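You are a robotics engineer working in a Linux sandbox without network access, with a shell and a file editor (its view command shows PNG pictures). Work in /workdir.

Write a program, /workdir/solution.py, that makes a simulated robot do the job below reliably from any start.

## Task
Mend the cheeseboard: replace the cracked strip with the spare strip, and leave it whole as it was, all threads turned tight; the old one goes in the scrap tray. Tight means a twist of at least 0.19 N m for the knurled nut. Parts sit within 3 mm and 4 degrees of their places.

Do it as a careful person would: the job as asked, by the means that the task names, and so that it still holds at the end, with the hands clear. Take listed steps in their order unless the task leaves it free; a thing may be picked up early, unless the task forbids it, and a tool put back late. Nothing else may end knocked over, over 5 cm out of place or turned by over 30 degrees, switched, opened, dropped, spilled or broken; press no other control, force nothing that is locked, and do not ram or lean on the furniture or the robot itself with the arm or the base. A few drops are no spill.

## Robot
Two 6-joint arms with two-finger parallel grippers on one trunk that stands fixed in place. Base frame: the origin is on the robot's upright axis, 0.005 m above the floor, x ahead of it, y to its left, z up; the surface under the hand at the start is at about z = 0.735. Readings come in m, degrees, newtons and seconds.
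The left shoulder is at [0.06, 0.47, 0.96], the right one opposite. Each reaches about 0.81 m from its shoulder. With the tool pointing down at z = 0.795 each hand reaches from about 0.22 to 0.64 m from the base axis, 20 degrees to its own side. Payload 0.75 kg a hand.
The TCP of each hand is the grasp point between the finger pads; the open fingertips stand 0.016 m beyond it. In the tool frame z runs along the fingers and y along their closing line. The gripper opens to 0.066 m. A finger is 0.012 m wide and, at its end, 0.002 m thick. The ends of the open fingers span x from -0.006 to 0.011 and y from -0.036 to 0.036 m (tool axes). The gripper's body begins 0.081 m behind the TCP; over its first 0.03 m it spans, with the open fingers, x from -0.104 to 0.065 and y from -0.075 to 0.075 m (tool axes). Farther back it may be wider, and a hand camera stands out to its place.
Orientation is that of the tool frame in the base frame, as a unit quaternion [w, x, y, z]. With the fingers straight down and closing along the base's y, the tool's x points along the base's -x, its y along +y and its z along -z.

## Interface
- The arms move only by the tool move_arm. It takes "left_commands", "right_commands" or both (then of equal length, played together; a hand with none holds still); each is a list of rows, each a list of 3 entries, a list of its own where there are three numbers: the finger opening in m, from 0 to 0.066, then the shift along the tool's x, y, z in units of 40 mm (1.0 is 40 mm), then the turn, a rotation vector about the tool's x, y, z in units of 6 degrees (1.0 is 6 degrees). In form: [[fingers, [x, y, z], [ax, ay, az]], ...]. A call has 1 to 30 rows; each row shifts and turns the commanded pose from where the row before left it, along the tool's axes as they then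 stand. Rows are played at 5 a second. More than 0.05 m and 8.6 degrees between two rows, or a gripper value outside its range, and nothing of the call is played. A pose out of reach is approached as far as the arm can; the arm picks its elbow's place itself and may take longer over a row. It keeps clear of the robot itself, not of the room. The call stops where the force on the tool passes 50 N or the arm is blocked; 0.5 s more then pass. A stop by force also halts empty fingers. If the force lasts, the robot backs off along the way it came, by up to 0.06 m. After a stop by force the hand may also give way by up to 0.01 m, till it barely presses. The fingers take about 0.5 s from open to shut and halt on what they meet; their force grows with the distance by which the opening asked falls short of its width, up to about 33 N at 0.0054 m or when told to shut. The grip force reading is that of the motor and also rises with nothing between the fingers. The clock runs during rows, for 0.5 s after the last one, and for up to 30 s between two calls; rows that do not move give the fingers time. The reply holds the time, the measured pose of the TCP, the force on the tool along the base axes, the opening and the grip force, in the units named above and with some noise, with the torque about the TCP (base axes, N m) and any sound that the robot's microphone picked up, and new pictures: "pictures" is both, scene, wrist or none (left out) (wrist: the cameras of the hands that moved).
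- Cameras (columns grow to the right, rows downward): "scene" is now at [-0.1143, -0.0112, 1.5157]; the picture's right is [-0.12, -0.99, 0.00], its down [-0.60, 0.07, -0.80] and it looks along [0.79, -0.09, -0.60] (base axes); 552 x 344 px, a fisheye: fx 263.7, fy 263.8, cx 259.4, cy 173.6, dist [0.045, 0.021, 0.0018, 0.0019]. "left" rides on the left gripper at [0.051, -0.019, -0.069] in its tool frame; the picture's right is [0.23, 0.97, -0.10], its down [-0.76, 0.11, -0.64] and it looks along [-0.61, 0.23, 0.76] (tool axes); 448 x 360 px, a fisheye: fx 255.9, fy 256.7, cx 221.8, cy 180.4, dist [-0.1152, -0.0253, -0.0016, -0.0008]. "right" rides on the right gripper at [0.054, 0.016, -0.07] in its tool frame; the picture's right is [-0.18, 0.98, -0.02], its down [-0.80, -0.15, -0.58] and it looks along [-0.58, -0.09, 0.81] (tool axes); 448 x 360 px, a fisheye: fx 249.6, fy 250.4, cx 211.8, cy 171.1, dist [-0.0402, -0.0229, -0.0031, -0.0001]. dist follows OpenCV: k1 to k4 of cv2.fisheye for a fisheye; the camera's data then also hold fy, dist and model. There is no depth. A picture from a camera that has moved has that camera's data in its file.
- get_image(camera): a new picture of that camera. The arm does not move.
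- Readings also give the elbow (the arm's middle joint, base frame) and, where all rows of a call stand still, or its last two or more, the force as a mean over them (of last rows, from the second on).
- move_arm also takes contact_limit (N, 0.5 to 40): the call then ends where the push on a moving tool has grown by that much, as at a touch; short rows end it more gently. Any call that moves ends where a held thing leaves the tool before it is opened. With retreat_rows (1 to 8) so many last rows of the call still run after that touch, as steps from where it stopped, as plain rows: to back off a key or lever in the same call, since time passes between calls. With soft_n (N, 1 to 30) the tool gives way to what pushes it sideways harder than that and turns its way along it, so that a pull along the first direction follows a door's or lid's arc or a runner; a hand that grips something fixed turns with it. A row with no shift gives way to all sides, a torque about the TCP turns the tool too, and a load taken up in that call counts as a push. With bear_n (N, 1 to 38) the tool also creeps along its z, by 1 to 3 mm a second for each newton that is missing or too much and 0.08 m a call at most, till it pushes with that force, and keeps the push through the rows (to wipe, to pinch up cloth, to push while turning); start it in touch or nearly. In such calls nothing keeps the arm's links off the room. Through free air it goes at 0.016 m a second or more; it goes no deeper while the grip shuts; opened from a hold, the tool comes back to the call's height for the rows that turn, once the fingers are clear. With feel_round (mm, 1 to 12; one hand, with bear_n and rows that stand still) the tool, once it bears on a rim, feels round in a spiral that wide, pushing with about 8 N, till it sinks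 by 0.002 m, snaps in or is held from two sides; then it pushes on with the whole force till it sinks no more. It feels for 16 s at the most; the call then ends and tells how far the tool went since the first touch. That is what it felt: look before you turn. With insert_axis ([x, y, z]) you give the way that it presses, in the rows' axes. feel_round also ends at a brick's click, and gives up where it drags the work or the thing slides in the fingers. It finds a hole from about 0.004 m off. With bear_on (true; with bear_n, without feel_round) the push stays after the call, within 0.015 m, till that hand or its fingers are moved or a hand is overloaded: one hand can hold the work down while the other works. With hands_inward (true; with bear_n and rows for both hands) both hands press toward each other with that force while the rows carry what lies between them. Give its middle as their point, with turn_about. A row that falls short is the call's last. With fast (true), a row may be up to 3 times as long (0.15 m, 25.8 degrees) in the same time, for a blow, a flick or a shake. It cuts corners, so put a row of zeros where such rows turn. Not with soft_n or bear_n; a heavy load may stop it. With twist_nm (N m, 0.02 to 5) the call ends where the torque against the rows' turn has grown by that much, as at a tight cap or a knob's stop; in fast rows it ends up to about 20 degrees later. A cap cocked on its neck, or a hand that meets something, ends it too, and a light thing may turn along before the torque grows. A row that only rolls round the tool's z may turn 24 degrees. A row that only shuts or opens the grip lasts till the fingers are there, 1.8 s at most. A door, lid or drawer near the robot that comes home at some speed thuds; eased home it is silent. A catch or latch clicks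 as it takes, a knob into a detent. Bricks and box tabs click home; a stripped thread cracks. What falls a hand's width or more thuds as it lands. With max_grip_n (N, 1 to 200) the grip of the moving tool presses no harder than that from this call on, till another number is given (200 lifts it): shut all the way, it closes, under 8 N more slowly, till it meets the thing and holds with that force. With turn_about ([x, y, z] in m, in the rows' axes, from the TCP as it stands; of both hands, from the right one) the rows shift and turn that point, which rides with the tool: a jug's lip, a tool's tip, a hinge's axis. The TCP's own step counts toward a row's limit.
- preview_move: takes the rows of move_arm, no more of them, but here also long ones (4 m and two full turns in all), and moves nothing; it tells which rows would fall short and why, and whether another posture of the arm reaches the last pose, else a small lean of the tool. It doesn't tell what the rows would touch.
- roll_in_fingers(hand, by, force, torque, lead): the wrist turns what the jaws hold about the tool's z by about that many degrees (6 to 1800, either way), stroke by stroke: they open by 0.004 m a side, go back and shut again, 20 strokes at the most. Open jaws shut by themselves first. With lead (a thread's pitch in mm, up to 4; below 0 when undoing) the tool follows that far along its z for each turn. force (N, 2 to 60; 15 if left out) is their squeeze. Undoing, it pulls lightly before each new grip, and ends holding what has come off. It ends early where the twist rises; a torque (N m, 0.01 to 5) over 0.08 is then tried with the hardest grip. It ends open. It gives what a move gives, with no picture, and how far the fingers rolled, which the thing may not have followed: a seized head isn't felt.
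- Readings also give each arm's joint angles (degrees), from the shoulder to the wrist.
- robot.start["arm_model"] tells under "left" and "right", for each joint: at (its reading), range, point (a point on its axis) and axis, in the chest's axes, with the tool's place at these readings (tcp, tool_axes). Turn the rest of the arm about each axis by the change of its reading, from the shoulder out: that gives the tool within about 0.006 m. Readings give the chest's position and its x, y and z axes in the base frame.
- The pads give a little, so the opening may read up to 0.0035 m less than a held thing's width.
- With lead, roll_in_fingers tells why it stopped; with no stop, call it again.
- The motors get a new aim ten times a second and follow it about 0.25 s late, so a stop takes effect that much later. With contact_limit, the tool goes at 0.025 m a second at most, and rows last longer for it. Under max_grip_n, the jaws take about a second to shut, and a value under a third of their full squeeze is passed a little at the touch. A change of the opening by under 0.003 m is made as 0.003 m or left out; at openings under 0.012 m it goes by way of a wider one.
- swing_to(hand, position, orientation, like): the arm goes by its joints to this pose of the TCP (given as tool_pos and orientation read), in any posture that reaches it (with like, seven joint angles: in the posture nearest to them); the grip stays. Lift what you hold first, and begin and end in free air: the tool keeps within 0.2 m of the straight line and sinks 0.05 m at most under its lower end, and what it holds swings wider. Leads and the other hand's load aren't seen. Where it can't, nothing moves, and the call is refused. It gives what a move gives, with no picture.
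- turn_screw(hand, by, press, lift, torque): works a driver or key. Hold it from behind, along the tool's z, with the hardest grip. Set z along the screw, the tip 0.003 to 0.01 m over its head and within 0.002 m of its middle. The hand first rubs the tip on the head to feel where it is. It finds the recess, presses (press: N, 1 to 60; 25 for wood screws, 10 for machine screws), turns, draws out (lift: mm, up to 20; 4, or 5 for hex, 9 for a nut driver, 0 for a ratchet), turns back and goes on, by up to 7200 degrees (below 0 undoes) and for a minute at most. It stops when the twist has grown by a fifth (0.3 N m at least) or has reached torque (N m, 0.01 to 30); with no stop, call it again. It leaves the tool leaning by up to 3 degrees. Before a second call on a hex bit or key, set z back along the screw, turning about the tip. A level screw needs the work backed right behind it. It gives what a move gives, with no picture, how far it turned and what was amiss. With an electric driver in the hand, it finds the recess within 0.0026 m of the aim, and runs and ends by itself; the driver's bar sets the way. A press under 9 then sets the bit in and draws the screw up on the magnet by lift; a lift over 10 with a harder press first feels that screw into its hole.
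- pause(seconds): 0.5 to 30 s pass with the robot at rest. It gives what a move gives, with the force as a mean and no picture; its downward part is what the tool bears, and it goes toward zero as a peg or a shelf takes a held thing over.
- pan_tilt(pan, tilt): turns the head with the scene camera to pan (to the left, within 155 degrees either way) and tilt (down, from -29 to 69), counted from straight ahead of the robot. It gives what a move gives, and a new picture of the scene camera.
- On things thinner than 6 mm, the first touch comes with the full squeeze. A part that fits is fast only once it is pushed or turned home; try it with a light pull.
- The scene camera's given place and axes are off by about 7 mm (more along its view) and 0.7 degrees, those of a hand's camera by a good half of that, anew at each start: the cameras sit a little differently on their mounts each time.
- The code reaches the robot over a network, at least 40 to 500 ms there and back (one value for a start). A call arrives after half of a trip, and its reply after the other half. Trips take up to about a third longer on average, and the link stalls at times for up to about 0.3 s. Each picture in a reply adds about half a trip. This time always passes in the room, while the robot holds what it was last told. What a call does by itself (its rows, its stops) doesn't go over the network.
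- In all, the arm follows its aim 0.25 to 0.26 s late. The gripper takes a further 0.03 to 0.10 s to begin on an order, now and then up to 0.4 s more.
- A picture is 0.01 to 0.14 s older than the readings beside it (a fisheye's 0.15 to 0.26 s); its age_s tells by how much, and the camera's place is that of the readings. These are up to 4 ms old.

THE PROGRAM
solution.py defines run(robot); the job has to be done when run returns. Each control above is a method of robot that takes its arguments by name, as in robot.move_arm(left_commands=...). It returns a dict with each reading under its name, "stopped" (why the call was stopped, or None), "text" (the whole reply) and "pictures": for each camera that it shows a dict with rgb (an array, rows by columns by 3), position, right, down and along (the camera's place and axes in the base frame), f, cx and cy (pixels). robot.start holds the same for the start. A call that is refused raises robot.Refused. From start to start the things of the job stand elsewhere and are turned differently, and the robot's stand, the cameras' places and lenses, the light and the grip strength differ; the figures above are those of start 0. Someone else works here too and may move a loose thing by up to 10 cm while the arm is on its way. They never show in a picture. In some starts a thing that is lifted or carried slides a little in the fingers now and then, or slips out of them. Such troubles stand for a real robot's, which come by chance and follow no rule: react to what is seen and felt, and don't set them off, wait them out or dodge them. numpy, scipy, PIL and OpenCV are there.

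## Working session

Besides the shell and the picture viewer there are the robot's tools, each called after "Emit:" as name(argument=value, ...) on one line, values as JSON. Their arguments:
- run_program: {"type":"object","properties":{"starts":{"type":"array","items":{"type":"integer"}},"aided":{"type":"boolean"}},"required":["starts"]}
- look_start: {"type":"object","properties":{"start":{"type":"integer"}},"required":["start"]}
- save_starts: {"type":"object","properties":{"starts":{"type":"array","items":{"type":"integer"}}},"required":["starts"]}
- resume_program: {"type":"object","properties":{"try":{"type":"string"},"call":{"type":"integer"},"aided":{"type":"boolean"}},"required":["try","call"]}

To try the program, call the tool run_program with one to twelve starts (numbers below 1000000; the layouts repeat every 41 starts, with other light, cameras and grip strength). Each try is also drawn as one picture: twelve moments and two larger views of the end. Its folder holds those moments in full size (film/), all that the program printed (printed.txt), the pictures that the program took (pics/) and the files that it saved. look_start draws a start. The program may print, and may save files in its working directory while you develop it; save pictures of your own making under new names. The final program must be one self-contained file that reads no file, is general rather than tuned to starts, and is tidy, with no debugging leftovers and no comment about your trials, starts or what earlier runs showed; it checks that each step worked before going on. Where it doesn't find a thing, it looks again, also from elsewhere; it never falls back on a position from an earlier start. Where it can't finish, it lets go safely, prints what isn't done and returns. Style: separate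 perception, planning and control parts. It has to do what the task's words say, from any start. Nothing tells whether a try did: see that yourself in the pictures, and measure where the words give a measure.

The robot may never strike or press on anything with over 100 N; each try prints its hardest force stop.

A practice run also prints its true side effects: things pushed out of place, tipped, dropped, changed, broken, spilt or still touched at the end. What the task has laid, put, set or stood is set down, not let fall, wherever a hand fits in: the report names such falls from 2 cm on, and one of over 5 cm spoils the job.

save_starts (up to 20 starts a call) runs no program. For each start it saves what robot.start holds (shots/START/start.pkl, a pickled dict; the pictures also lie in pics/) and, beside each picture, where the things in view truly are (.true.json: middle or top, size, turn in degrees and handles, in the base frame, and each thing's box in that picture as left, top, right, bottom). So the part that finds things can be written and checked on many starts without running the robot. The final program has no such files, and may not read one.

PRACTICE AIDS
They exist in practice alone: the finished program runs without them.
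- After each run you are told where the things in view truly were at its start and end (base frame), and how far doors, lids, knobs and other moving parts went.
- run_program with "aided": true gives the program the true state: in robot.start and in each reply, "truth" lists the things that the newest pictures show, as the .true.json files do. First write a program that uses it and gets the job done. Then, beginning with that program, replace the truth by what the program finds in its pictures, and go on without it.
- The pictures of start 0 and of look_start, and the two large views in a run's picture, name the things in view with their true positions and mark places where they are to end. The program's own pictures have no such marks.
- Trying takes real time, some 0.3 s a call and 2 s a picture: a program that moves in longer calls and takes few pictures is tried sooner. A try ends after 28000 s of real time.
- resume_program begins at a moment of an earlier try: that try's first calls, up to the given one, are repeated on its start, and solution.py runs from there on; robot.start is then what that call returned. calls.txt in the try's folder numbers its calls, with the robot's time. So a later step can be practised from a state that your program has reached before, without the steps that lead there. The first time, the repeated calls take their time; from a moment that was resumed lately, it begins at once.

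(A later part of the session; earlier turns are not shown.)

```bash
cd /workdir; sed -n 1,430p src/b_see.py
```

```text
from a_geo import *


# ======================================================================================
# Perception: shapes. All of them share one scale factor, which is estimated.
# ======================================================================================

LENGTH, THICKNESS = 220 * MM, 22 * MM
HEIGHT = {"cracked": 40 * MM, "spare": 40 * MM, "maple": 26 * MM, "handle": 44 * MM,
          "near nut": 15 * MM, "far nut": 15 * MM}
ROD_X, ROD_TOP, ROD_RADIUS = 75 * MM, 204.5 * MM, 3 * MM
NUT_RADIUS, PITCH, THREAD = 12.4 * MM, 1.04 * MM, 6.5 * MM
TIGHT = 0.19
MAT_HALF, MAT_TOP = 140 * MM, 9 * MM
TRAY_HALF, TRAY_RIM = (135 * MM, 60 * MM), 40 * MM
LEVEL = {"tray": 4 * MM, "cradle": 13 * MM, "mat": MAT_TOP, "bench": 0.0}
# The middle of each part's top in the whole board, whose x runs from the near to the far rod.
SEAT = {"cracked": (0, 0, 124 * MM), "spare": (0, 0, 124 * MM), "maple": (0, 0, 150 * MM),
        "handle": (0, 0, 194 * MM), "near nut": (-ROD_X, 0, 209 * MM), "far nut": (ROD_X, 0, 209 * MM)}


def segment(a, b, count):
    a, b = np.array(a, float), np.array(b, float)
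    share = (np.arange(count) + 0.7) / (count + 0.4)
    return np.hstack([a + share[:, None] * (b - a), np.tile(unit(b - a), (count, 1))])


def circle(x, z, radius, count):
    a = np.arange(count) * 2 * np.pi / count
    return np.c_[x + radius * np.cos(a), radius * np.sin(a), z + 0 * a, -np.sin(a), np.cos(a), 0 * a]


class Block:
    """A box. Its edges are rows of a point and a direction."""

    def __init__(self, low, high, step=4 * MM):
        self.low, self.high = np.array(low, float), np.array(high, float)
        ends = np.array([self.low, self.high])
        lines = []
        for axis in range(3):
            for corner in ((0, 0, 0), (0, 0, 1), (0, 1, 0), (0, 1, 1)):
                a = ends[np.roll(corner, axis), range(3)]
                span = self.high[axis] - self.low[axis]
                lines.append(segment(a, a + span * np.eye(3)[axis], max(1, int(span / step))))
        self.lines = np.vstack(lines)

    def edges(self, eye):
        return self.lines

    def hides(self, eye, points):
        ray = eye - points + 1e-12
        t0, t1 = (self.low + 1e-6 - points) / ray, (self.high - 1e-6 - points) / ray
        enter, leave = np.minimum(t0, t1).max(1), np.maximum(t0, t1).min(1)
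        return (leave > np.maximum(enter, 0.01)) & (enter < 1)


class Basin(Block):
    """A box that is open on top, and so is taken to hide only its own edges."""

    def edges(self, eye):
        return self.lines[~super().hides(eye, self.lines[:, :3])]

    def hides(self, eye, points):
        return np.zeros(len(points), bool)


class Drum:
    """An upright cylinder on the x axis."""

    def __init__(self, x, radius, low, high, count):
        self.x, self.radius, self.low, self.high = x, radius, low, high
        self.rim = circle(x, high, radius, count)

    def edges(self, eye):
        bearing = np.arctan2(eye[1], eye[0] - self.x)
        opening = np.arccos(min(1, self.radius / np.hypot(eye[1], eye[0] - self.x)))
        lines = [self.rim]
        for a in (bearing - opening, bearing + opening) if opening > 1 else ():
            x, y = self.x + self.radius * np.cos(a), self.radius * np.sin(a)
            lines.append(segment((x, y, self.low), (x, y, self.high), int((self.high - self.low) / (4 * MM))))
        return np.vstack(lines)

    def hides(self, eye, points):
        ray, p = eye - points + 1e-12, points[:, :2] - (self.x, 0)
        a, b = (ray[:, :2] ** 2).sum(1), (p * ray[:, :2]).sum(1)
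        square = b * b - a * ((p * p).sum(1) - (self.radius - 1e-5) ** 2)
        root = np.sqrt(np.maximum(square, 0))
        t0, t1 = (self.low - points[:, 2]) / ray[:, 2], (self.high - 1e-6 - points[:, 2]) / ray[:, 2]
        enter = np.maximum((-b - root) / a, np.minimum(t0, t1))
        leave = np.minimum((-b + root) / a, np.maximum(t0, t1))
        return (square > 0) & (leave > np.maximum(enter, 0.005)) & (enter < 1)


class Marks:
    """Edges that hide nothing, such as the rim of a bore."""

    def __init__(self, *lines):
        self.lines = np.vstack(lines)

    def edges(self, eye):
        return self.lines

    def hides(self, eye, points):
        return np.zeros(len(points), bool)


def slab(half_x, half_y, low, high, step=4 * MM):
    return Block((-half_x, -half_y, low), (half_x, half_y, high), step)


def shape_of(name):
    """The solids of a thing. Loose parts have their origin on top, the rest on the bench."""
    if name.endswith("nut"):
        return [Drum(0, NUT_RADIUS, -10 * MM, 0, 36), Marks(circle(0, 0, 3.25 * MM, 12))]
    if name in HEIGHT:
        return [slab(LENGTH / 2, THICKNESS / 2, -HEIGHT[name], 0),
                Marks(*(circle(x, 0, 3.9 * MM, 12) for x in (-ROD_X, ROD_X)))]
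    if name == "board":
        levels = np.array([14, 44, 58, 84]) * MM
        return ([slab(LENGTH / 2, THICKNESS / 2, a, b, 6 * MM) for a, b in zip(levels, levels[1:])]
                + [Drum(x, ROD_RADIUS, levels[-1], ROD_TOP - MM, 10) for x in (-ROD_X, ROD_X)])
    if name == "cradle":
        rails = (((-100, 12, 14), (100, 27.3, 32)), ((-100, -27.3, 14), (100, -12, 32)),
                 ((111, -26.3, 14), (124, 26.3, 33)), ((-124, -26.3, 14), (-111, 26.3, 33)))
        return ([slab(130.5 * MM, 58.3 * MM, 2 * MM, 11.5 * MM, 6 * MM)]
                + [Block(np.array(a) * MM, np.array(b) * MM, 12 * MM) for a, b in rails])
    if name == "mat":
        return [slab(MAT_HALF, MAT_HALF, 0, MAT_TOP, 10 * MM)]
    return [Basin(*bounds_of(name), 5 * MM)]


def bounds_of(name):
    """Two corners of a box round a thing."""
    x, y, z = {"board": (LENGTH / 2, THICKNESS / 2, ROD_TOP), "cradle": (131 * MM, 59 * MM, 33 * MM),
               "mat": (MAT_HALF, MAT_HALF, MAT_TOP), "tray": (*TRAY_HALF, TRAY_RIM)
               }.get(name, (NUT_RADIUS, NUT_RADIUS, 0) if name.endswith("nut") else (LENGTH / 2, THICKNESS / 2, 0))
    return np.array([(-x, -y, -HEIGHT.get(name, 0)), (x, y, z)])


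def size_of(name, face=0):
    """Length, width and height of a part that has rolled over by so many quarter turns."""
    return np.ptp(bounds_of(name), axis=0)[[0, 2, 1] if face % 2 else [0, 1, 2]]


def lying(name, face, scale):
    """The pose of a resting thing over the point of the ground under its middle."""
    if name not in HEIGHT:
        return np.eye(4)
    return shift(z=size_of(name, face)[2] * scale / 2) @ turn(x=face * np.pi / 2) @ shift(z=HEIGHT[name] * scale / 2)


# Corners of a finger in the tool's frame, with y counted from half the opening.
FINGER = np.array([[0.8, -0.1, 16], [10.2, -0.1, 16], [10.2, 2.5, 16], [18.6, 19.9, -25], [-23, 6.4, -50],
                   [22, 27, -42], [24, 60, -50], [24, 60, -85], [-28, 8, -85], [-28, 8, -64],
                   [26, 6, -50]]) * MM
OWN_BASE = Block((-0.3, -0.7, 0.74), (0.165, 0.7, 0.835), 1.0)


def finger_corners(opening):
    return [(FINGER + (0, opening / 2, 0)) * (1, sign, 1) for sign in (-1, 1)]


def finger_edges(opening):
    return np.vstack([segment(c[i], c[j], count) for c in finger_corners(opening)
                      for i, j, count in ((0, 4, 20), (0, 1, 3), (2, 3, 16))])


# ======================================================================================
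# Perception: pictures
# ======================================================================================

def sample(image, uv):
    """Values of an image at an array of pixel places."""
    grid = uv.reshape(len(uv), -1, 2).astype(np.float32)
    return cv2.remap(image, grid, None, cv2.INTER_LINEAR).reshape(uv.shape[:-1] + image.shape[2:])


def doubled(normal):
    """Pixel directions with their angle doubled, so that opposite ones are alike."""
    return np.c_[normal[:, 0] ** 2 - normal[:, 1] ** 2, 2 * normal[:, 0] * normal[:, 1]]


def balanced(normal):
    """Weighted edge directions, in which the few short edges of a long thing count for more."""
    wanted = doubled(normal)
    weight = 1 / (np.maximum(wanted @ wanted.T, 0).mean(1) + 0.15)
    return wanted * (weight / weight.sum())[:, None]


class Picture:
    """One fisheye picture with its lens data."""

    def __init__(self, camera, data):
        self.camera, self.rgb = camera, data["rgb"]
        self.focal = np.array([data["f"], data["fy"]])
        self.centre = np.array([data["cx"], data["cy"]])
        self.dist = np.array(data["dist"])
        axes = np.array([data["right"], data["down"], data["along"]]).T
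        self.stated = pose(Rotation.from_matrix(axes).as_matrix(), data["position"])
        gain = 200 / max(np.percentile(self.rgb.max(2), 85), 40)
        self.smooth = cv2.GaussianBlur(self.rgb.astype(np.float32) * np.float32(gain), (0, 0), 0.7)
        lit = (cv2.blur(self.rgb.max(2), (15, 15)) > 10).astype(np.float32)
        self.usable = cv2.erode(lit, np.ones((21, 21)))
        self.usable[:4] = self.usable[-4:] = self.usable[:, :4] = self.usable[:, -4:] = 0

    def project(self, points):
        """Pixel places of points given in the camera's frame."""
        radius = np.hypot(points[..., 0], points[..., 1]) + 1e-12
        angle = np.arctan2(radius, points[..., 2])
        bend = np.polyval([*self.dist[::-1], 1], np.minimum(angle, 1.15) ** 2)
        return points[..., :2] * (angle * bend / radius)[..., None] * self.focal + self.centre

    def shows(self, uv):
        return sample(self.usable, uv) > 0.99

    def rays(self):
        """The line of sight of every second pixel."""
        rows, columns = np.mgrid[0.5:self.rgb.shape[0]:2, 0.5:self.rgb.shape[1]:2]
        flat = (np.dstack([columns, rows]) - self.centre) / self.focal
        angles = np.linspace(0, 1.5, 200)
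        radii = angles * np.polyval([*self.dist[::-1], 1], np.minimum(angles, 1.15) ** 2)
        angle = np.interp(np.linalg.norm(flat, axis=2), radii, angles)[..., None]
        return np.dstack([unit(flat) * np.sin(angle), np.cos(angle)])

    def covered_by(self, solids):
        """A mask of what some solids cover. Each comes with the way from the camera's frame into its own."""
        rays = self.rays()
        mask = np.zeros(rays.shape[:2], np.uint8)
        for back, solid in solids:
            mask |= solid.hides(back[:3, 3], apply(back, 2 * rays.reshape(-1, 3))).reshape(mask.shape)
        return cv2.dilate(cv2.resize(mask, self.usable.shape[::-1]), np.ones((7, 7))) > 0

    def mask_fingers(self, tool_in_camera, opening):
        mask = np.zeros(self.usable.shape, np.uint8)
        share = np.linspace(0, 1, 9)[:, None, None, None]
        for corners in finger_corners(opening):
            for group in ((0, 1, 2, 3, 4, 5, 10), (4, 5, 6, 7, 8, 9, 10)):
                c = corners[list(group)]
                filled = (c[None, :, None] * share + c[None, None] * (1 - share)).reshape(-1, 3)
                uv = self.project(apply(tool_in_camera, filled))
                cv2.fillConvexPoly(mask, cv2.convexHull(uv.round().astype(np.int32)), 1)
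        self.usable[cv2.dilate(mask, np.ones((7, 7))) > 0] = 0

    def likeness(self, name, bench):
        """Where the colour suits a thing, given some pixel places that mostly show the bench.

        The tray is red, wood and brass are warm, and the mat is pale and cooler than the bench.
        """
        red, green, blue = cv2.split(cv2.blur(self.smooth, (3, 3)) + 3)
        if name == "tray":
            return red > 1.7 * green
        if name != "mat":
            return (red > 1.25 * blue) & (red < 2.2 * green)
        warmth = red * red / (green * blue)
        usual = np.percentile(sample(warmth, bench), 65) if len(bench) else 0
        return (warmth < max(0.7 * usual, 1.28)) & (green > 80)

    def edge_field(self):
        """Edge direction at each pixel, as a doubled angle with a length of up to one."""
        gx, gy = (cv2.Sobel(self.smooth, cv2.CV_32F, *d) / 8 for d in ((1, 0), (0, 1)))
        field = np.dstack([(gx * gx - gy * gy).sum(2), 2 * (gx * gy).sum(2)])
        return field * (self.usable / (np.linalg.norm(field, axis=2) + 100))[..., None]

    def warps(self, uv, normal):
        """Smooth shifts of edges by one pixel: the errors that neighbouring edge points have in common."""
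        knots = np.mgrid[0:self.rgb.shape[1] + 1:88, 0:self.rgb.shape[0] + 1:86].reshape(2, -1).T
        shares = unit(np.exp(-((uv[:, None] - knots) ** 2).sum(2) / 88 ** 2))
        return (shares[:, :, None] * normal[:, None]).reshape(len(uv), -1)

    def edges_near(self, uv, normal, reach):
        """Offsets along each normal at which the colour changes most, and the size of that change."""
        steps = np.arange(-reach - 1, reach + 1.01, 0.5)
        line = uv[:, None] + steps[:, None] * normal[:, None]
        along = (normal[:, ::-1] * (1, -1))[:, None]
        profile = np.mean([sample(self.smooth, line + k * along) for k in (-1.5, -0.5, 0.5, 1.5)], axis=0)
        change = np.linalg.norm(profile[:, 2:] - profile[:, :-2], axis=2)
        a, b, c = change[:, :-2], change[:, 1:-1], change[:, 2:]
        peak = (b > a) & (b >= c) & (b > 4) & self.shows(line[:, 2:-2])
        offset = steps[2:-2] + 0.25 * (a - c) / np.minimum(a - 2 * b + c, -1e-6)
        return np.where(peak, offset, 99), np.where(peak, b, 0)


# ======================================================================================
# Perception: the estimate of where everything is
# ======================================================================================

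def spread(xy=0.0, z=0.0, tilt=0.0, yaw=0.0):
    """Standard deviations of a pose, from millimetres and degrees."""
    return np.array([xy * MM, xy * MM, z * MM, tilt * DEG, tilt * DEG, yaw * DEG]) + 1e-7


class Thing:
    """A rigid thing. It hangs from a parent frame by a scaled anchor and a fixed pose."""

    def __init__(self, name, parent, anchor, local):
        self.solids = shape_of(name)
        self.parent, self.anchor, self.local = parent, np.array(anchor, float), local


class Filter:
    """A Kalman filter over the things' poses and the errors of the arms and cameras.

    Each picture is taken in by drawing the things' edges onto the edges found in it.
    """

    WOBBLE = spread(0.7, 0.7, 0.13, 0.1)
    EDGE_NOISE, SHARED_NOISE = 0.8, 0.5

    def __init__(self, start):
        self.mean, self.cov, self.index = np.zeros(0), np.zeros((0, 0)), {}
        self.things, self.links, self.mount, self.q, self.q_seen, self.opening = {}, {}, {}, {}, {}, {}
        self.lost = set()
        self.assume("scale", [1], [0.05])
        self.assume("bench", [0.74], [0.008])
        self.assume("scene lens", np.zeros(6), spread(6, 10, 0.7, 0.7))
        for side in ("left", "right"):
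            self.links[side] = Linkage(start, side)
            self.mount[side] = inverse(read_pose(start, side)) @ Picture(side, start["pictures"][side]).stated
            self.assume(side + " zero", np.zeros(6), np.array([1.5, 1, 1.2, 2.7, 2.5, 2]) * DEG)
            self.assume(side + " sag", np.zeros(6), np.array([1e-4, 0.05, 0.12, 0.4, 0.4, 1e-4]) * DEG)
            self.assume(side + " tool", (-2 * MM, 0, 0), np.full(3, 0.3 * MM))
            self.assume(side + " wobble", np.zeros(6), self.WOBBLE)
            self.assume(side + " lens", np.zeros(6), spread(2.5, 6, 0.3, 0.3))
            self.tie_fingertips(side)
        self.read(start)
        self.q_seen = dict(self.q)

    def __getitem__(self, name):
        return self.mean[self.index[name]]

    @property
    def scale(self):
        return self["scale"][0]

    def assume(self, name, mean, sd):
        """Set a block of the state afresh."""
        if name not in self.index:
            self.index[name] = len(self.mean) + np.arange(len(mean))
            self.mean = np.pad(self.mean, (0, len(mean)))
            self.cov = np.pad(self.cov, (0, len(mean)))
        i = self.index[name]
        self.mean[i] = mean
        self.cov[i] = self.cov[:, i] = 0
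        self.loosen(name, sd)

    def loosen(self, name, sd):
        i = self.index[name]
        self.cov[i, i] += np.square(sd)

    def tie_fingertips(self, side):
        """Whatever the errors of an arm's joints, its fingertips are within millimetres of where they are read."""
        links = self.links[side]
        point = np.array([0.38, links.shoulder[1] / 2, 0.85])
        self.q[side] = links.solve(shift(*point) @ turn(y=np.pi))
        twists = self.twists(side)
        slope = twists[:3] + np.cross(twists[3:].T, point).T
        shared = slope @ self.cov
        self.cov = self.cov - shared.T @ np.linalg.solve(shared @ slope.T + np.eye(3) * (4 * MM) ** 2, shared)

    def put(self, name, parent, local, sd, anchor=(0, 0, 0)):
        self.things[name] = Thing(name, parent, anchor, local)
        self.assume(name, np.zeros(6), sd)
        self.lost.discard(name)

    def group(self, name):
        """A thing and all that rides on it."""
        return [name] + [rider for other, thing in self.things.items() if thing.parent == name
                         for rider in self.group(other)]

    @property
    def known(self):
        missing = {rider for name in self.lost for rider in self.group(name)}
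        return [name for name in self.things if name not in missing]

    def fork(self):
        """A copy on which a guess can be tried."""
        other = copy.copy(self)
        other.__dict__ = {key: copy.copy(value) for key, value in vars(self).items()}
        return other

    def adopt(self, other):
        vars(self).update(vars(other))

    def read(self, reply):
        for side, links in self.links.items():
            self.q[side] = links.solve(read_pose(reply, side))
            self.opening[side] = reply[side + "_grip_width"]

    def tool_at(self, side, q):
        """Where the tool truly is when its joints read q."""
        links = self.links[side]
        true = links.forward(q + self[side + " zero"] + self[side + " sag"] * links.loads(q))
        return true @ shift(*self[side + " tool"]) @ nudge(self[side + " wobble"])

    def joints_for(self, side, T):
        """The joint readings at which the tool truly is at T."""
        links = self.links[side]
        q = links.solve(T @ inverse(shift(*self[side + " tool"]) @ nudge(self[side + " wobble"]))) - self[side + " zero"]
        return q - self[side + " sag"] * links.loads(q - self[side + " sag"] * links.loads(q))

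    def pose(self, name):
        if name == "bench":
            return shift(z=self["bench"][0])
        if name in self.links:
            return self.tool_at(name, self.q[name])
        if name.endswith("lens"):
            camera = name.split()[0]
            holder = self.pose(camera) if camera in self.links else np.eye(4)
            return holder @ self.mount[camera] @ nudge(self[name])
        thing = self.things[name]
        return self.pose(thing.parent) @ shift(*thing.anchor * self.scale) @ thing.local @ nudge(self[name])

    def sized(self, name):
        return self.pose(name) @ np.diag([self.scale] * 3 + [1])

    def blocks_of(self, name):
        if name in self.links:
            return [name + part for part in (" zero", " sag", " tool", " wobble")]
        if name in self.things:
            return [name, "scale"] + self.blocks_of(self.things[name].parent)
        camera = name.split()[0]
        return [name] + (self.blocks_of(camera) if camera in self.links else [])

    def twists(self, name):
        """How a frame moves with each entry of the state, as twists in the base frame."""
        out, back = np.zeros((6, len(self.mean))), inverse(self.pose(name))
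        for i in np.unique(np.concatenate([self.index[b] for b in self.blocks_of(name)])):
            self.mean[i] += 1e-6
            D = self.pose(name) @ back
            self.mean[i] -= 1e-6
```

```bash
cd /workdir; sed -n 430,850p src/b_see.py
```

```text
            self.mean[i] -= 1e-6
            out[:, i] = np.array([*D[:3, 3], D[2, 1], D[0, 2], D[1, 0]]) / 1e-6
        return out

    def outline(self, picture, names):
        """For each named thing, those of its edge points that the picture can show unmixed."""
        lens = self.pose(picture.camera + " lens")
        things = {name: self.things[name] for name in self.known}
        frames = {name: inverse(lens) @ self.sized(name) for name in things}
        backs = {name: np.linalg.inv(T) for name, T in frames.items()}
        edges = [np.vstack([s.edges(backs[name][:3, 3]) for s in thing.solids])
                 for name, thing in things.items()]
        owner = np.repeat(list(things), [len(e) for e in edges])
        points = np.vstack([apply(T, e[:, :3]) for T, e in zip(frames.values(), edges)])
        ways = unit(np.vstack([e[:, 3:] @ T[:3, :3].T for T, e in zip(frames.values(), edges)]))
        uv = picture.project(points)
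        slant = np.linalg.norm(np.cross(ways, unit(points)), axis=1)
        keep = np.flatnonzero(picture.shows(uv) & (points[:, 2] > 0.01) & (slant > 0.25))
        for name, thing in things.items():
            for solid in thing.solids:
                keep = keep[~solid.hides(backs[name][:3, 3], apply(backs[name], points[keep]))]
        points, ways, uv = points[keep], ways[keep], uv[keep]
        along = unit(picture.project(points + 1e-4 * ways) - uv)
        i, j = cKDTree(uv).query_pairs(7, output_type="ndarray").T
        gap = uv[j] - uv[i]
        mixed = ((np.abs(gap[:, 0] * along[i, 1] - gap[:, 1] * along[i, 0]) < 2.2)
                 & (np.abs((along[i] * along[j]).sum(1)) > 0.9)
                 & (np.linalg.norm(np.cross(points[j] - points[i], ways[i]), axis=1) > 13 * MM))
        keep = np.delete(keep, np.r_[i[mixed], j[mixed]])
        rows = np.vstack(edges)
        return {name: rows[keep[owner[keep] == name]] for name in names}

    def drawn(self, picture, outline):
        """Base frame points, pixel places and pixel normals of an outline."""
        back = inverse(self.pose(picture.camera + " lens"))
        points, ways = [], []
        for name, rows in outline.items():
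            T = self.pose(name)
            points.append(apply(T, rows[:, :3] * (self.scale if name in self.things else 1)))
            ways.append(rows[:, 3:] @ T[:3, :3].T)
        points, ways = np.vstack(points), np.vstack(ways)
        uv = picture.project(apply(back, points))
        along = unit(picture.project(apply(back, points + 1e-4 * ways)) - uv)
        return points, uv, along[:, ::-1] * (-1, 1)

    def slopes(self, picture, outline):
        """How each outline point moves in the picture with each entry of the state."""
        lens = picture.camera + " lens"
        back, lens_twists = inverse(self.pose(lens)), self.twists(lens)
        points, uv, _ = self.drawn(picture, outline)
        per_metre = np.stack([picture.project(apply(back, points + 1e-6 * e)) - uv for e in np.eye(3)], 2) / 1e-6
        per_twist = np.concatenate([per_metre, np.cross(points[:, None], per_metre)], 2)
        out, first = [], 0
        for name, rows in outline.items():
            own = slice(first, first + len(rows))
            first += len(rows)
            out.append(per_twist[own] @ (self.twists(name) - lens_twists))
            if name in self.things:
                growth = rows[:, :3] @ self.pose(name)[:3, :3].T
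                out[-1][:, :, self.index["scale"][0]] += (per_metre[own] * growth[:, None]).sum(2)
        return np.vstack(out)

    def root(self):
        """A matrix that turns unit normal draws into likely errors of the state."""
        values, vectors = np.linalg.eigh(self.cov)
        return (vectors * np.sqrt(np.maximum(values, 0)))[:, values > 1e-13]

    def rough_fit(self, picture, outline, root, wide):
        """Search the likely errors at random for the one that lays the outline on most edges."""
        _, uv, normal = self.drawn(picture, outline)
        moves = self.slopes(picture, outline) @ root
        some = slice(None, None, max(1, len(uv) // 160))
        uv, normal, moves = uv[some], normal[some], moves[some]
        _, sizes, modes = np.linalg.svd(np.einsum("nk,nkm->nm", normal, moves), full_matrices=False)
        sizes = sizes / np.sqrt(len(uv))
        if sizes[0] < 1.5:
            return np.zeros(root.shape[1])
        modes, sizes = modes[sizes > 0.5], sizes[sizes > 0.5]
        moves = (moves @ modes.T).reshape(-1, len(modes))
        wanted = doubled(normal).ravel()
        field = picture.edge_field()
        fields = [cv2.GaussianBlur(field, (0, 0), b) * b for b in np.geomspace(np.clip(sizes[0] / 3, 1, 4), 1, 9)]
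        random, results = np.random.default_rng(0), []
        for wide in (False, True, True, True) if wide else (False,):
            middle, cov = np.zeros(len(modes)), np.diag(np.where(wide, 1.5, np.minimum(1.5, (2 / sizes) ** 2)))
            for blurred in fields if wide else fields[-4:]:
                draws = random.multivariate_normal(middle, cov, 700)
                found = sample(blurred, uv + (draws @ moves.T).reshape(len(draws), -1, 2))
                score = found.reshape(len(draws), -1) @ wanted / len(uv) - 0.003 * (draws ** 2).sum(1)
                best = draws[np.argsort(-score)[:30]]
                middle, cov = best.mean(0), np.atleast_2d(np.cov(best.T)) * 1.4
            results.append((score.max(), middle))
        return max(results, key=lambda r: r[0])[1] @ modes

    def fit(self, picture, outline_of, wide=True):
        """Update the state from one picture."""
        prior, root = self.mean.copy(), self.root()
        outline = outline_of()
        if sum(map(len, outline.values())) < 10:
            return
        error, count = self.rough_fit(picture, outline, root, wide), root.shape[1]
        for gates in ((4, 4, 3, 3, 2, 2), (2, 1.5, 1.5, 1.2, 1.2)):
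            self.mean = prior + root @ error
            outline = max(outline_of(), outline, key=lambda o: sum(map(len, o.values())) >= 10)
            _, uv, normal = self.drawn(picture, outline)
            slope = np.einsum("nk,nkm->nm", normal, self.slopes(picture, outline)) @ root
            slope = np.hstack([slope, self.SHARED_NOISE * picture.warps(uv, normal)])
            offsets, sizes = picture.edges_near(uv, normal, 2 * gates[0])
            origin = error = np.pad(error, (0, slope.shape[1] - count))
            rows = np.arange(len(uv))
            for gate in gates:
                miss = offsets - (slope @ (error - origin))[:, None]
                choice = (np.sqrt(sizes) * np.exp(-0.5 * (miss / gate) ** 2)).argmax(1)
                miss, size = miss[rows, choice], sizes[rows, choice]
                weight = size ** 2 / (size ** 2 + 100) / (1 + (miss / (0.6 * gate)) ** 2) ** 2 / self.EDGE_NOISE ** 2
                stiffness = slope.T * weight @ slope + np.eye(len(error))
                error = error + np.linalg.solve(stiffness, slope.T * weight @ miss - error)
            error = error[:count]
        self.mean = prior + root @ error
        self.cov = root @ np.linalg.inv(stiffness)[:count, :count] @ root.T

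    def fit_fingers(self, picture):
        """Find how a hand's camera sits from the outline of its own fingers."""
        side = picture.camera
        rows = finger_edges(self.opening[side])

        def outline_of():
            return {side: rows[picture.shows(self.drawn(picture, {side: rows})[1])]}

        self.fit(picture, outline_of)

    def admit(self, picture):
        """Make a new picture ready for use."""
        camera = picture.camera
        if camera in self.links:
            self.fade_wobble(camera)
            picture.mask_fingers(inverse(self.pose(camera + " lens")) @ self.pose(camera), self.opening[camera])
        else:
            self.mount[camera] = picture.stated
        picture.usable[picture.covered_by([(self.pose(camera + " lens"), OWN_BASE)])] = 0

    def fade_wobble(self, side):
        """An arm's unexplained error is renewed as the arm travels."""
        kept = np.exp(-np.linalg.norm(self.q[side] - self.q_seen[side]) / 1.0 - 0.01)
        i = self.index[side + " wobble"]
        self.mean[i] *= kept
        self.cov[i] *= kept
        self.cov[:, i] *= kept
        self.loosen(side + " wobble", self.WOBBLE * np.sqrt(1 - kept ** 2))
        self.loosen(side + " zero", np.full(6, 0.05 * DEG) * np.sqrt(1 - kept ** 2))
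        self.q_seen[side] = self.q[side]

    def observe(self, picture, names=None, wide=True):
        if self.known:
            self.fit(picture, lambda: self.outline(picture, names or self.known), wide)

    def support(self, picture, name, least=25):
        """How well a picture bears out the edges of a thing and its riders, up to one; nan if too few are in view."""
        outline = self.outline(picture, self.group(name))
        if sum(map(len, outline.values())) < least:
            return np.nan
        _, uv, normal = self.drawn(picture, outline)
        found = sample(picture.edge_field(), uv[:, None] + np.array([-0.7, 0, 0.7])[:, None] * normal[:, None])
        return (found.mean(1) * balanced(normal)).sum()


class World(Filter):
    """The bench with the things of the job, and the search for those whose place isn't known."""

    LOOSE = "tray", "cradle", "spare", "mat"
    TILE = 0.16
    SLIDE = np.array([1 * MM, 0.05 * MM, 1 * MM, 0.3 * DEG, 1 * DEG, 0.2 * DEG])
    SURE, FAIR, POOR = 0.48, 0.35, 0.22

    def __init__(self, start):
        super().__init__(start)
        for name in self.LOOSE:
            self.put(name, "bench", turn(z=-np.pi / 2), spread())
        self.put("board", "cradle", np.eye(4), spread(0.3, 0.2, 0.05, 0.1))
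        for name in ("cracked", "maple", "handle", "near nut", "far nut"):
            self.put(name, "board", np.eye(4), spread(0.2, 0.5 if name.endswith("nut") else 0.2, 0, 0.1), SEAT[name])
        self.lost, self.fallen, self.trusted = set(self.LOOSE), set(), set()

    def seat(self, name):
        return self.pose("board") @ shift(*np.array(SEAT[name]) * self.scale)

    def off_seat(self, name):
        return (inverse(self.seat(name)) @ self.pose(name))[:3, 3]

    def middle(self, name):
        return apply(self.pose(name), bounds_of(name).mean(0) * self.scale)

    def face(self, name):
        """By how many quarter turns a part has rolled over."""
        T = self.pose(name)
        return int(round(np.arctan2(T[2, 1], T[2, 2]) / (np.pi / 2))) % 4

    def place(self, name):
        return self.middle(name), heading(self.pose(name)), self.face(name)

    def ground(self, point):
        """What lies under a point."""
        for name in LEVEL:
            if name == "bench" or np.all(
                    np.abs(apply(inverse(self.pose(name)), point)[:2]) < bounds_of(name)[1, :2] * self.scale):
                return name

    def is_fitted(self, name):
        return self.things[name].parent == "board"

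    def overlap(self, name):
        """How far a part has to rise from its seat to leave the rods."""
        return (ROD_TOP - SEAT[name][2] + HEIGHT[name]) * self.scale

    def lay(self, name, point, yaw, face, sd):
        """Note that a thing rests with its middle over a point. Its x axis is taken to point rightward."""
        level = LEVEL[self.ground(point)] if name in HEIGHT else 0.0
        if np.sin(yaw) > 0:
            yaw, face = yaw + np.pi, -face
        self.put(name, "bench", shift(*point[:2]) @ turn(z=yaw) @ lying(name, face, self.scale),
                 sd[[0, 2, 1, 3, 5, 4]] if face % 2 else sd, (0, 0, level))

    def put_on_rods(self, name, rise=0.0):
        sd = spread(0.1, 0.5) if name.endswith("nut") else spread(0.6, 0.3, 0.05, 0.4)
        self.put(name, "board", shift(z=np.clip(rise, 0, THREAD * self.scale)), sd, SEAT[name])

    def lose(self, name, last=None):
        """Note that all that is known of a thing is roughly where it was."""
        self.lay(name, *(last or self).place(name), spread(15, 0, 0, 4))
        self.lost.add(name)

    def is_on_rods(self, name, margin):
        """Whether a part is in line with the rods and at most that far above their ends."""
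        x, y, z = self.off_seat(name)
        return np.hypot(x, y) < 8 * MM and z < self.overlap(name) + margin

    def drop(self, name):
        """Note that a part has left the fingers. One that the rods still guide falls back into its seat."""
        if self.is_on_rods(name, -2 * MM):
            self.put_on_rods(name, self.off_seat(name)[2] * name.endswith("nut"))
        else:
            self.lose(name)
            self.fallen.add(name)

    def is_buried(self, name):
        """Whether a part's place runs through another thing."""
        low, high = bounds_of(name)
        core = apply(self.sized(name), Block(low + 5 * MM, high - 5 * MM).lines[:, :3])
        others = [] if self.is_fitted(name) else set(self.known) - {name, "mat"}
        inside = {other: apply(np.linalg.inv(self.sized(other)), core) for other in others}
        return any(solid.hides(points + 0.1 * MM, points).any()
                   for other, points in inside.items() for solid in self.things[other].solids)

    def template(self, name, eye):
        """The edges of a thing and its riders that show from a point in its frame."""
        frames = {rider: inverse(self.pose(name)) @ self.sized(rider) for rider in self.group(name)}
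        solids = [(T, np.linalg.inv(T), solid) for rider, T in frames.items() for solid in self.things[rider].solids]
        edges = [(T, solid.edges(apply(back, eye))) for T, back, solid in solids]
        rows = np.vstack([np.hstack([apply(T, e[:, :3]), e[:, 3:] @ T[:3, :3].T]) for T, e in edges])
        rows = rows[::1 + len(rows) // 330]
        for _, back, solid in solids:
            rows = rows[~solid.hides(apply(back, eye), apply(back, rows[:, :3]))]
        return rows

    def colour_map(self, picture, name):
        """How well each pixel suits a thing's colour, and which pixels no other part covers."""
        back = inverse(self.pose(picture.camera + " lens"))
        free = ~picture.covered_by((np.linalg.inv(back @ self.sized(other)), solid) for other in self.known
                                   if other not in LEVEL for solid in self.things[other].solids)
        bench = picture.project(apply(back @ self.pose("bench"), np.mgrid[0.25:0.6:0.02, -0.3:0.6:0.02, :1].reshape(3, -1).T))
        suits = picture.likeness(name, bench[picture.shows(bench)])
        return np.where(free * picture.usable, suits, 0.5).astype(np.float32), free

    def candidates(self, picture, name, tiles):
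        """Places at which a thing's edges and colour suit the picture, the best first, with the colour's share."""
        back, blur = inverse(self.pose(picture.camera + " lens")), 1.5 if picture.camera == "scene" else 2.5
        colours, free = self.colour_map(picture, name)
        field = cv2.GaussianBlur(picture.edge_field() * free[..., None], (0, 0), blur) * blur
        span, found = 45 if name in ("cradle", "mat") else 90, []
        for tile, face in itertools.product(tiles, (0, 1) if name in self.fallen else (self.face(name),)):
            middle = np.array([*tile, self["bench"][0] + (MAT_TOP / 2 if name in HEIGHT else 0)])
            step = 1.3 * blur * np.linalg.norm(apply(back, middle)) / picture.focal[0]
            grid = np.arange(-self.TILE / 2, self.TILE / 2, max(step, 3 * MM))
            shifts = np.array(list(itertools.product(grid, grid, [0])))
            moves = (shifts @ back[:3, :3].T)[:, None]
            for yaw in (np.arange(-span, span, 180 if name.endswith("nut") and face == 0 else 3) - 89) * DEG:
                T = back @ shift(*middle) @ turn(z=yaw) @ lying(name, face, self.scale)
                rows = self.template(name, inverse(T)[:3, 3])
                points = apply(T, rows[:, :3])
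                inner = 0.85 * points[::1 + len(points) // 24] + 0.15 * points.mean(0)
                colour = sample(colours, picture.project(inner + moves)).mean(1)
                some = np.flatnonzero(colour > (0.55 if name in ("mat", "tray") else 0.3))
                if len(some):
                    along = unit(picture.project(points + 1e-4 * rows[:, 3:] @ T[:3, :3].T) - picture.project(points))
                    edges = sample(field, picture.project(points + moves[some])).reshape(len(some), -1)
                    weight = colour[some] ** (2 if name == "mat" else 0.5)
                    score = edges @ balanced(along[:, ::-1] * (-1, 1)).ravel() * weight
                    best = score.argmax()
                    found.append((score[best], weight[best], middle + shifts[some[best]], yaw, face))
        found.sort(key=lambda entry: -entry[0])
        return [entry[1:] for entry in found[:5] if entry[0] > 0.75 * found[0][0]]

    def guesses(self, picture, name, tiles):
        """Copies of the estimate with a lost thing in one likely place each, and how much each is favoured."""
        if name in self.fallen and self.is_on_rods(name, 0):
            trial = self.fork()
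            trial.put_on_rods(name, THREAD * name.endswith("nut"))
            yield trial, 1.0
        places = self.candidates(picture, name, tiles)
        most = max((place[0] for place in places), default=1.0)
        if picture.camera != "scene":
            places.append((0.9 * most, *self.place(name)))
        for weight, *place in places:
            trial = self.fork()
            trial.lay(name, *place, spread(10, 3, 1, 2) if name in HEIGHT else spread(20, 0, 0, 3))
            yield trial, weight / most

    def find(self, picture, name, tiles):
        """Search some tiles of the bench for a lost thing; tell whether the picture shows it."""
        best, winner = 0.0, None
        for trial, favour in self.guesses(picture, name, tiles):
            trial.observe(picture, trial.group(name), wide=picture.camera != "scene")
            in_view = picture.shows(trial.drawn(picture, {name: Block(*bounds_of(name)).lines})[1]).mean()
            support = trial.support(picture, name) * min(1, 2 * in_view)
            if support > self.FAIR and support * favour > best and not (name in HEIGHT and trial.is_buried(name)):
                best, winner = support * favour, trial
        if winner:
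            self.adopt(winner)
        return winner is not None

    def spot(self, picture):
        """Search a picture of the whole bench for the lost things; tell which ones now have a rough place.

        The mat hardly shows from so far away, so it is taken to be somewhere under the spare strip.
        """
        trial = self.fork()
        trial.admit(picture)
        trial.observe(picture)
        tiles = list(itertools.product(np.arange(0.27, 0.65, self.TILE), np.arange(-0.42, 0.6, self.TILE)))
        spotted = [name for name in self.things if name in self.lost - {"mat"} and trial.find(picture, name, tiles)]
        if "mat" in self.lost and "spare" in spotted:
            trial.lay("mat", *trial.place("spare")[:2], 0, spread())
            spotted.append("mat")
        for name in spotted:
            self.lose(name, trial)
        return spotted

    def search(self, picture, name):
        """Search a hand's picture for a lost thing round its last place; tell whether it was found."""
        self.admit(picture)
        last = self.middle(name)[:2]
        if not self.find(picture, name, last + np.array(list(itertools.product((-0.5, 0.5), repeat=2))) * self.TILE):
            return False
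        if np.linalg.norm(self.middle(name)[:2] - last) < 5 * MM:
            self.trusted.add(name)
        return True

    def drift(self):
        """Allow for the small shifts that any loose thing may have made since the last picture."""
        self.loosen("scale", [0.0005])
        self.loosen("bench", [0.1 * MM])
        self.loosen("board", np.array([0.4 * MM, 0.4 * MM, 0, 0.08 * DEG, 0, 0.2 * DEG]))
        for name, thing in self.things.items():
            if thing.parent == "bench":
                self.loosen(name, spread(0.3, 0, 0, 0.07))
            elif thing.parent in self.links:
                self.loosen(name, self.SLIDE)

    def likeliest(self, picture, held):
        """The estimate after a picture, with a larger slide of the held part if that explains it better."""
        plain, slid = self.fork(), self.fork()
        plain.observe(picture)
        if held is None:
            return plain
        slid.loosen(held, 5 * self.SLIDE)
        slid.observe(picture, [held])
        slid.observe(picture)
        return slid if slid.support(picture, held) > plain.support(picture, held) + 0.05 else plain

    def rise_under_pull(self, picture, name):
        """How far a held nut is above its seat, in a picture in which the board may hang from it."""
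        trial = self.fork()
        trial.loosen("board", spread(0.7, 4, 1.3, 0.3))
        trial.admit(picture)
        trial.observe(picture)
        return trial.off_seat(name)[2]

    def is_borne_out(self, picture, name, needed):
        """Whether a picture shows a thing in its place or, as is then noted, just beside it."""
        if not self.support(picture, name, 45) < needed:
            return True
        trial = self.fork()
        trial.lay(name, *self.place(name), spread(4, 2, 0.5, 1.5) if name in HEIGHT else spread(4, 0, 0, 1.5))
        trial.observe(picture, trial.group(name))
        if trial.support(picture, name) > max(self.SURE, self.support(picture, name) + 0.1):
            self.adopt(trial)
            return True
        return name in self.trusted

    def take_in(self, picture, held, targets=None):
        """Take in a hand's picture.

        Given a list of targets, make sure that these are in their places and nothing near by is plainly gone.
        """
        self.admit(picture)
        self.drift()
        trial, hand = self.likeliest(picture, held), self.pose(picture.camera)[:2, 3]
        near = [name for name in self.known if targets is not None and self.things[name].parent == "bench"
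                and (name in targets or np.linalg.norm(self.middle(name)[:2] - hand) < 0.16)]
        gone = [name for name in near if not trial.is_borne_out(picture, name, self.SURE if name in targets else self.POOR)]
        for name in gone:
            self.lose(name)
        if gone:
            raise Trouble(f"the {gone[0]} is not seen in its place")
        self.adopt(trial)
```

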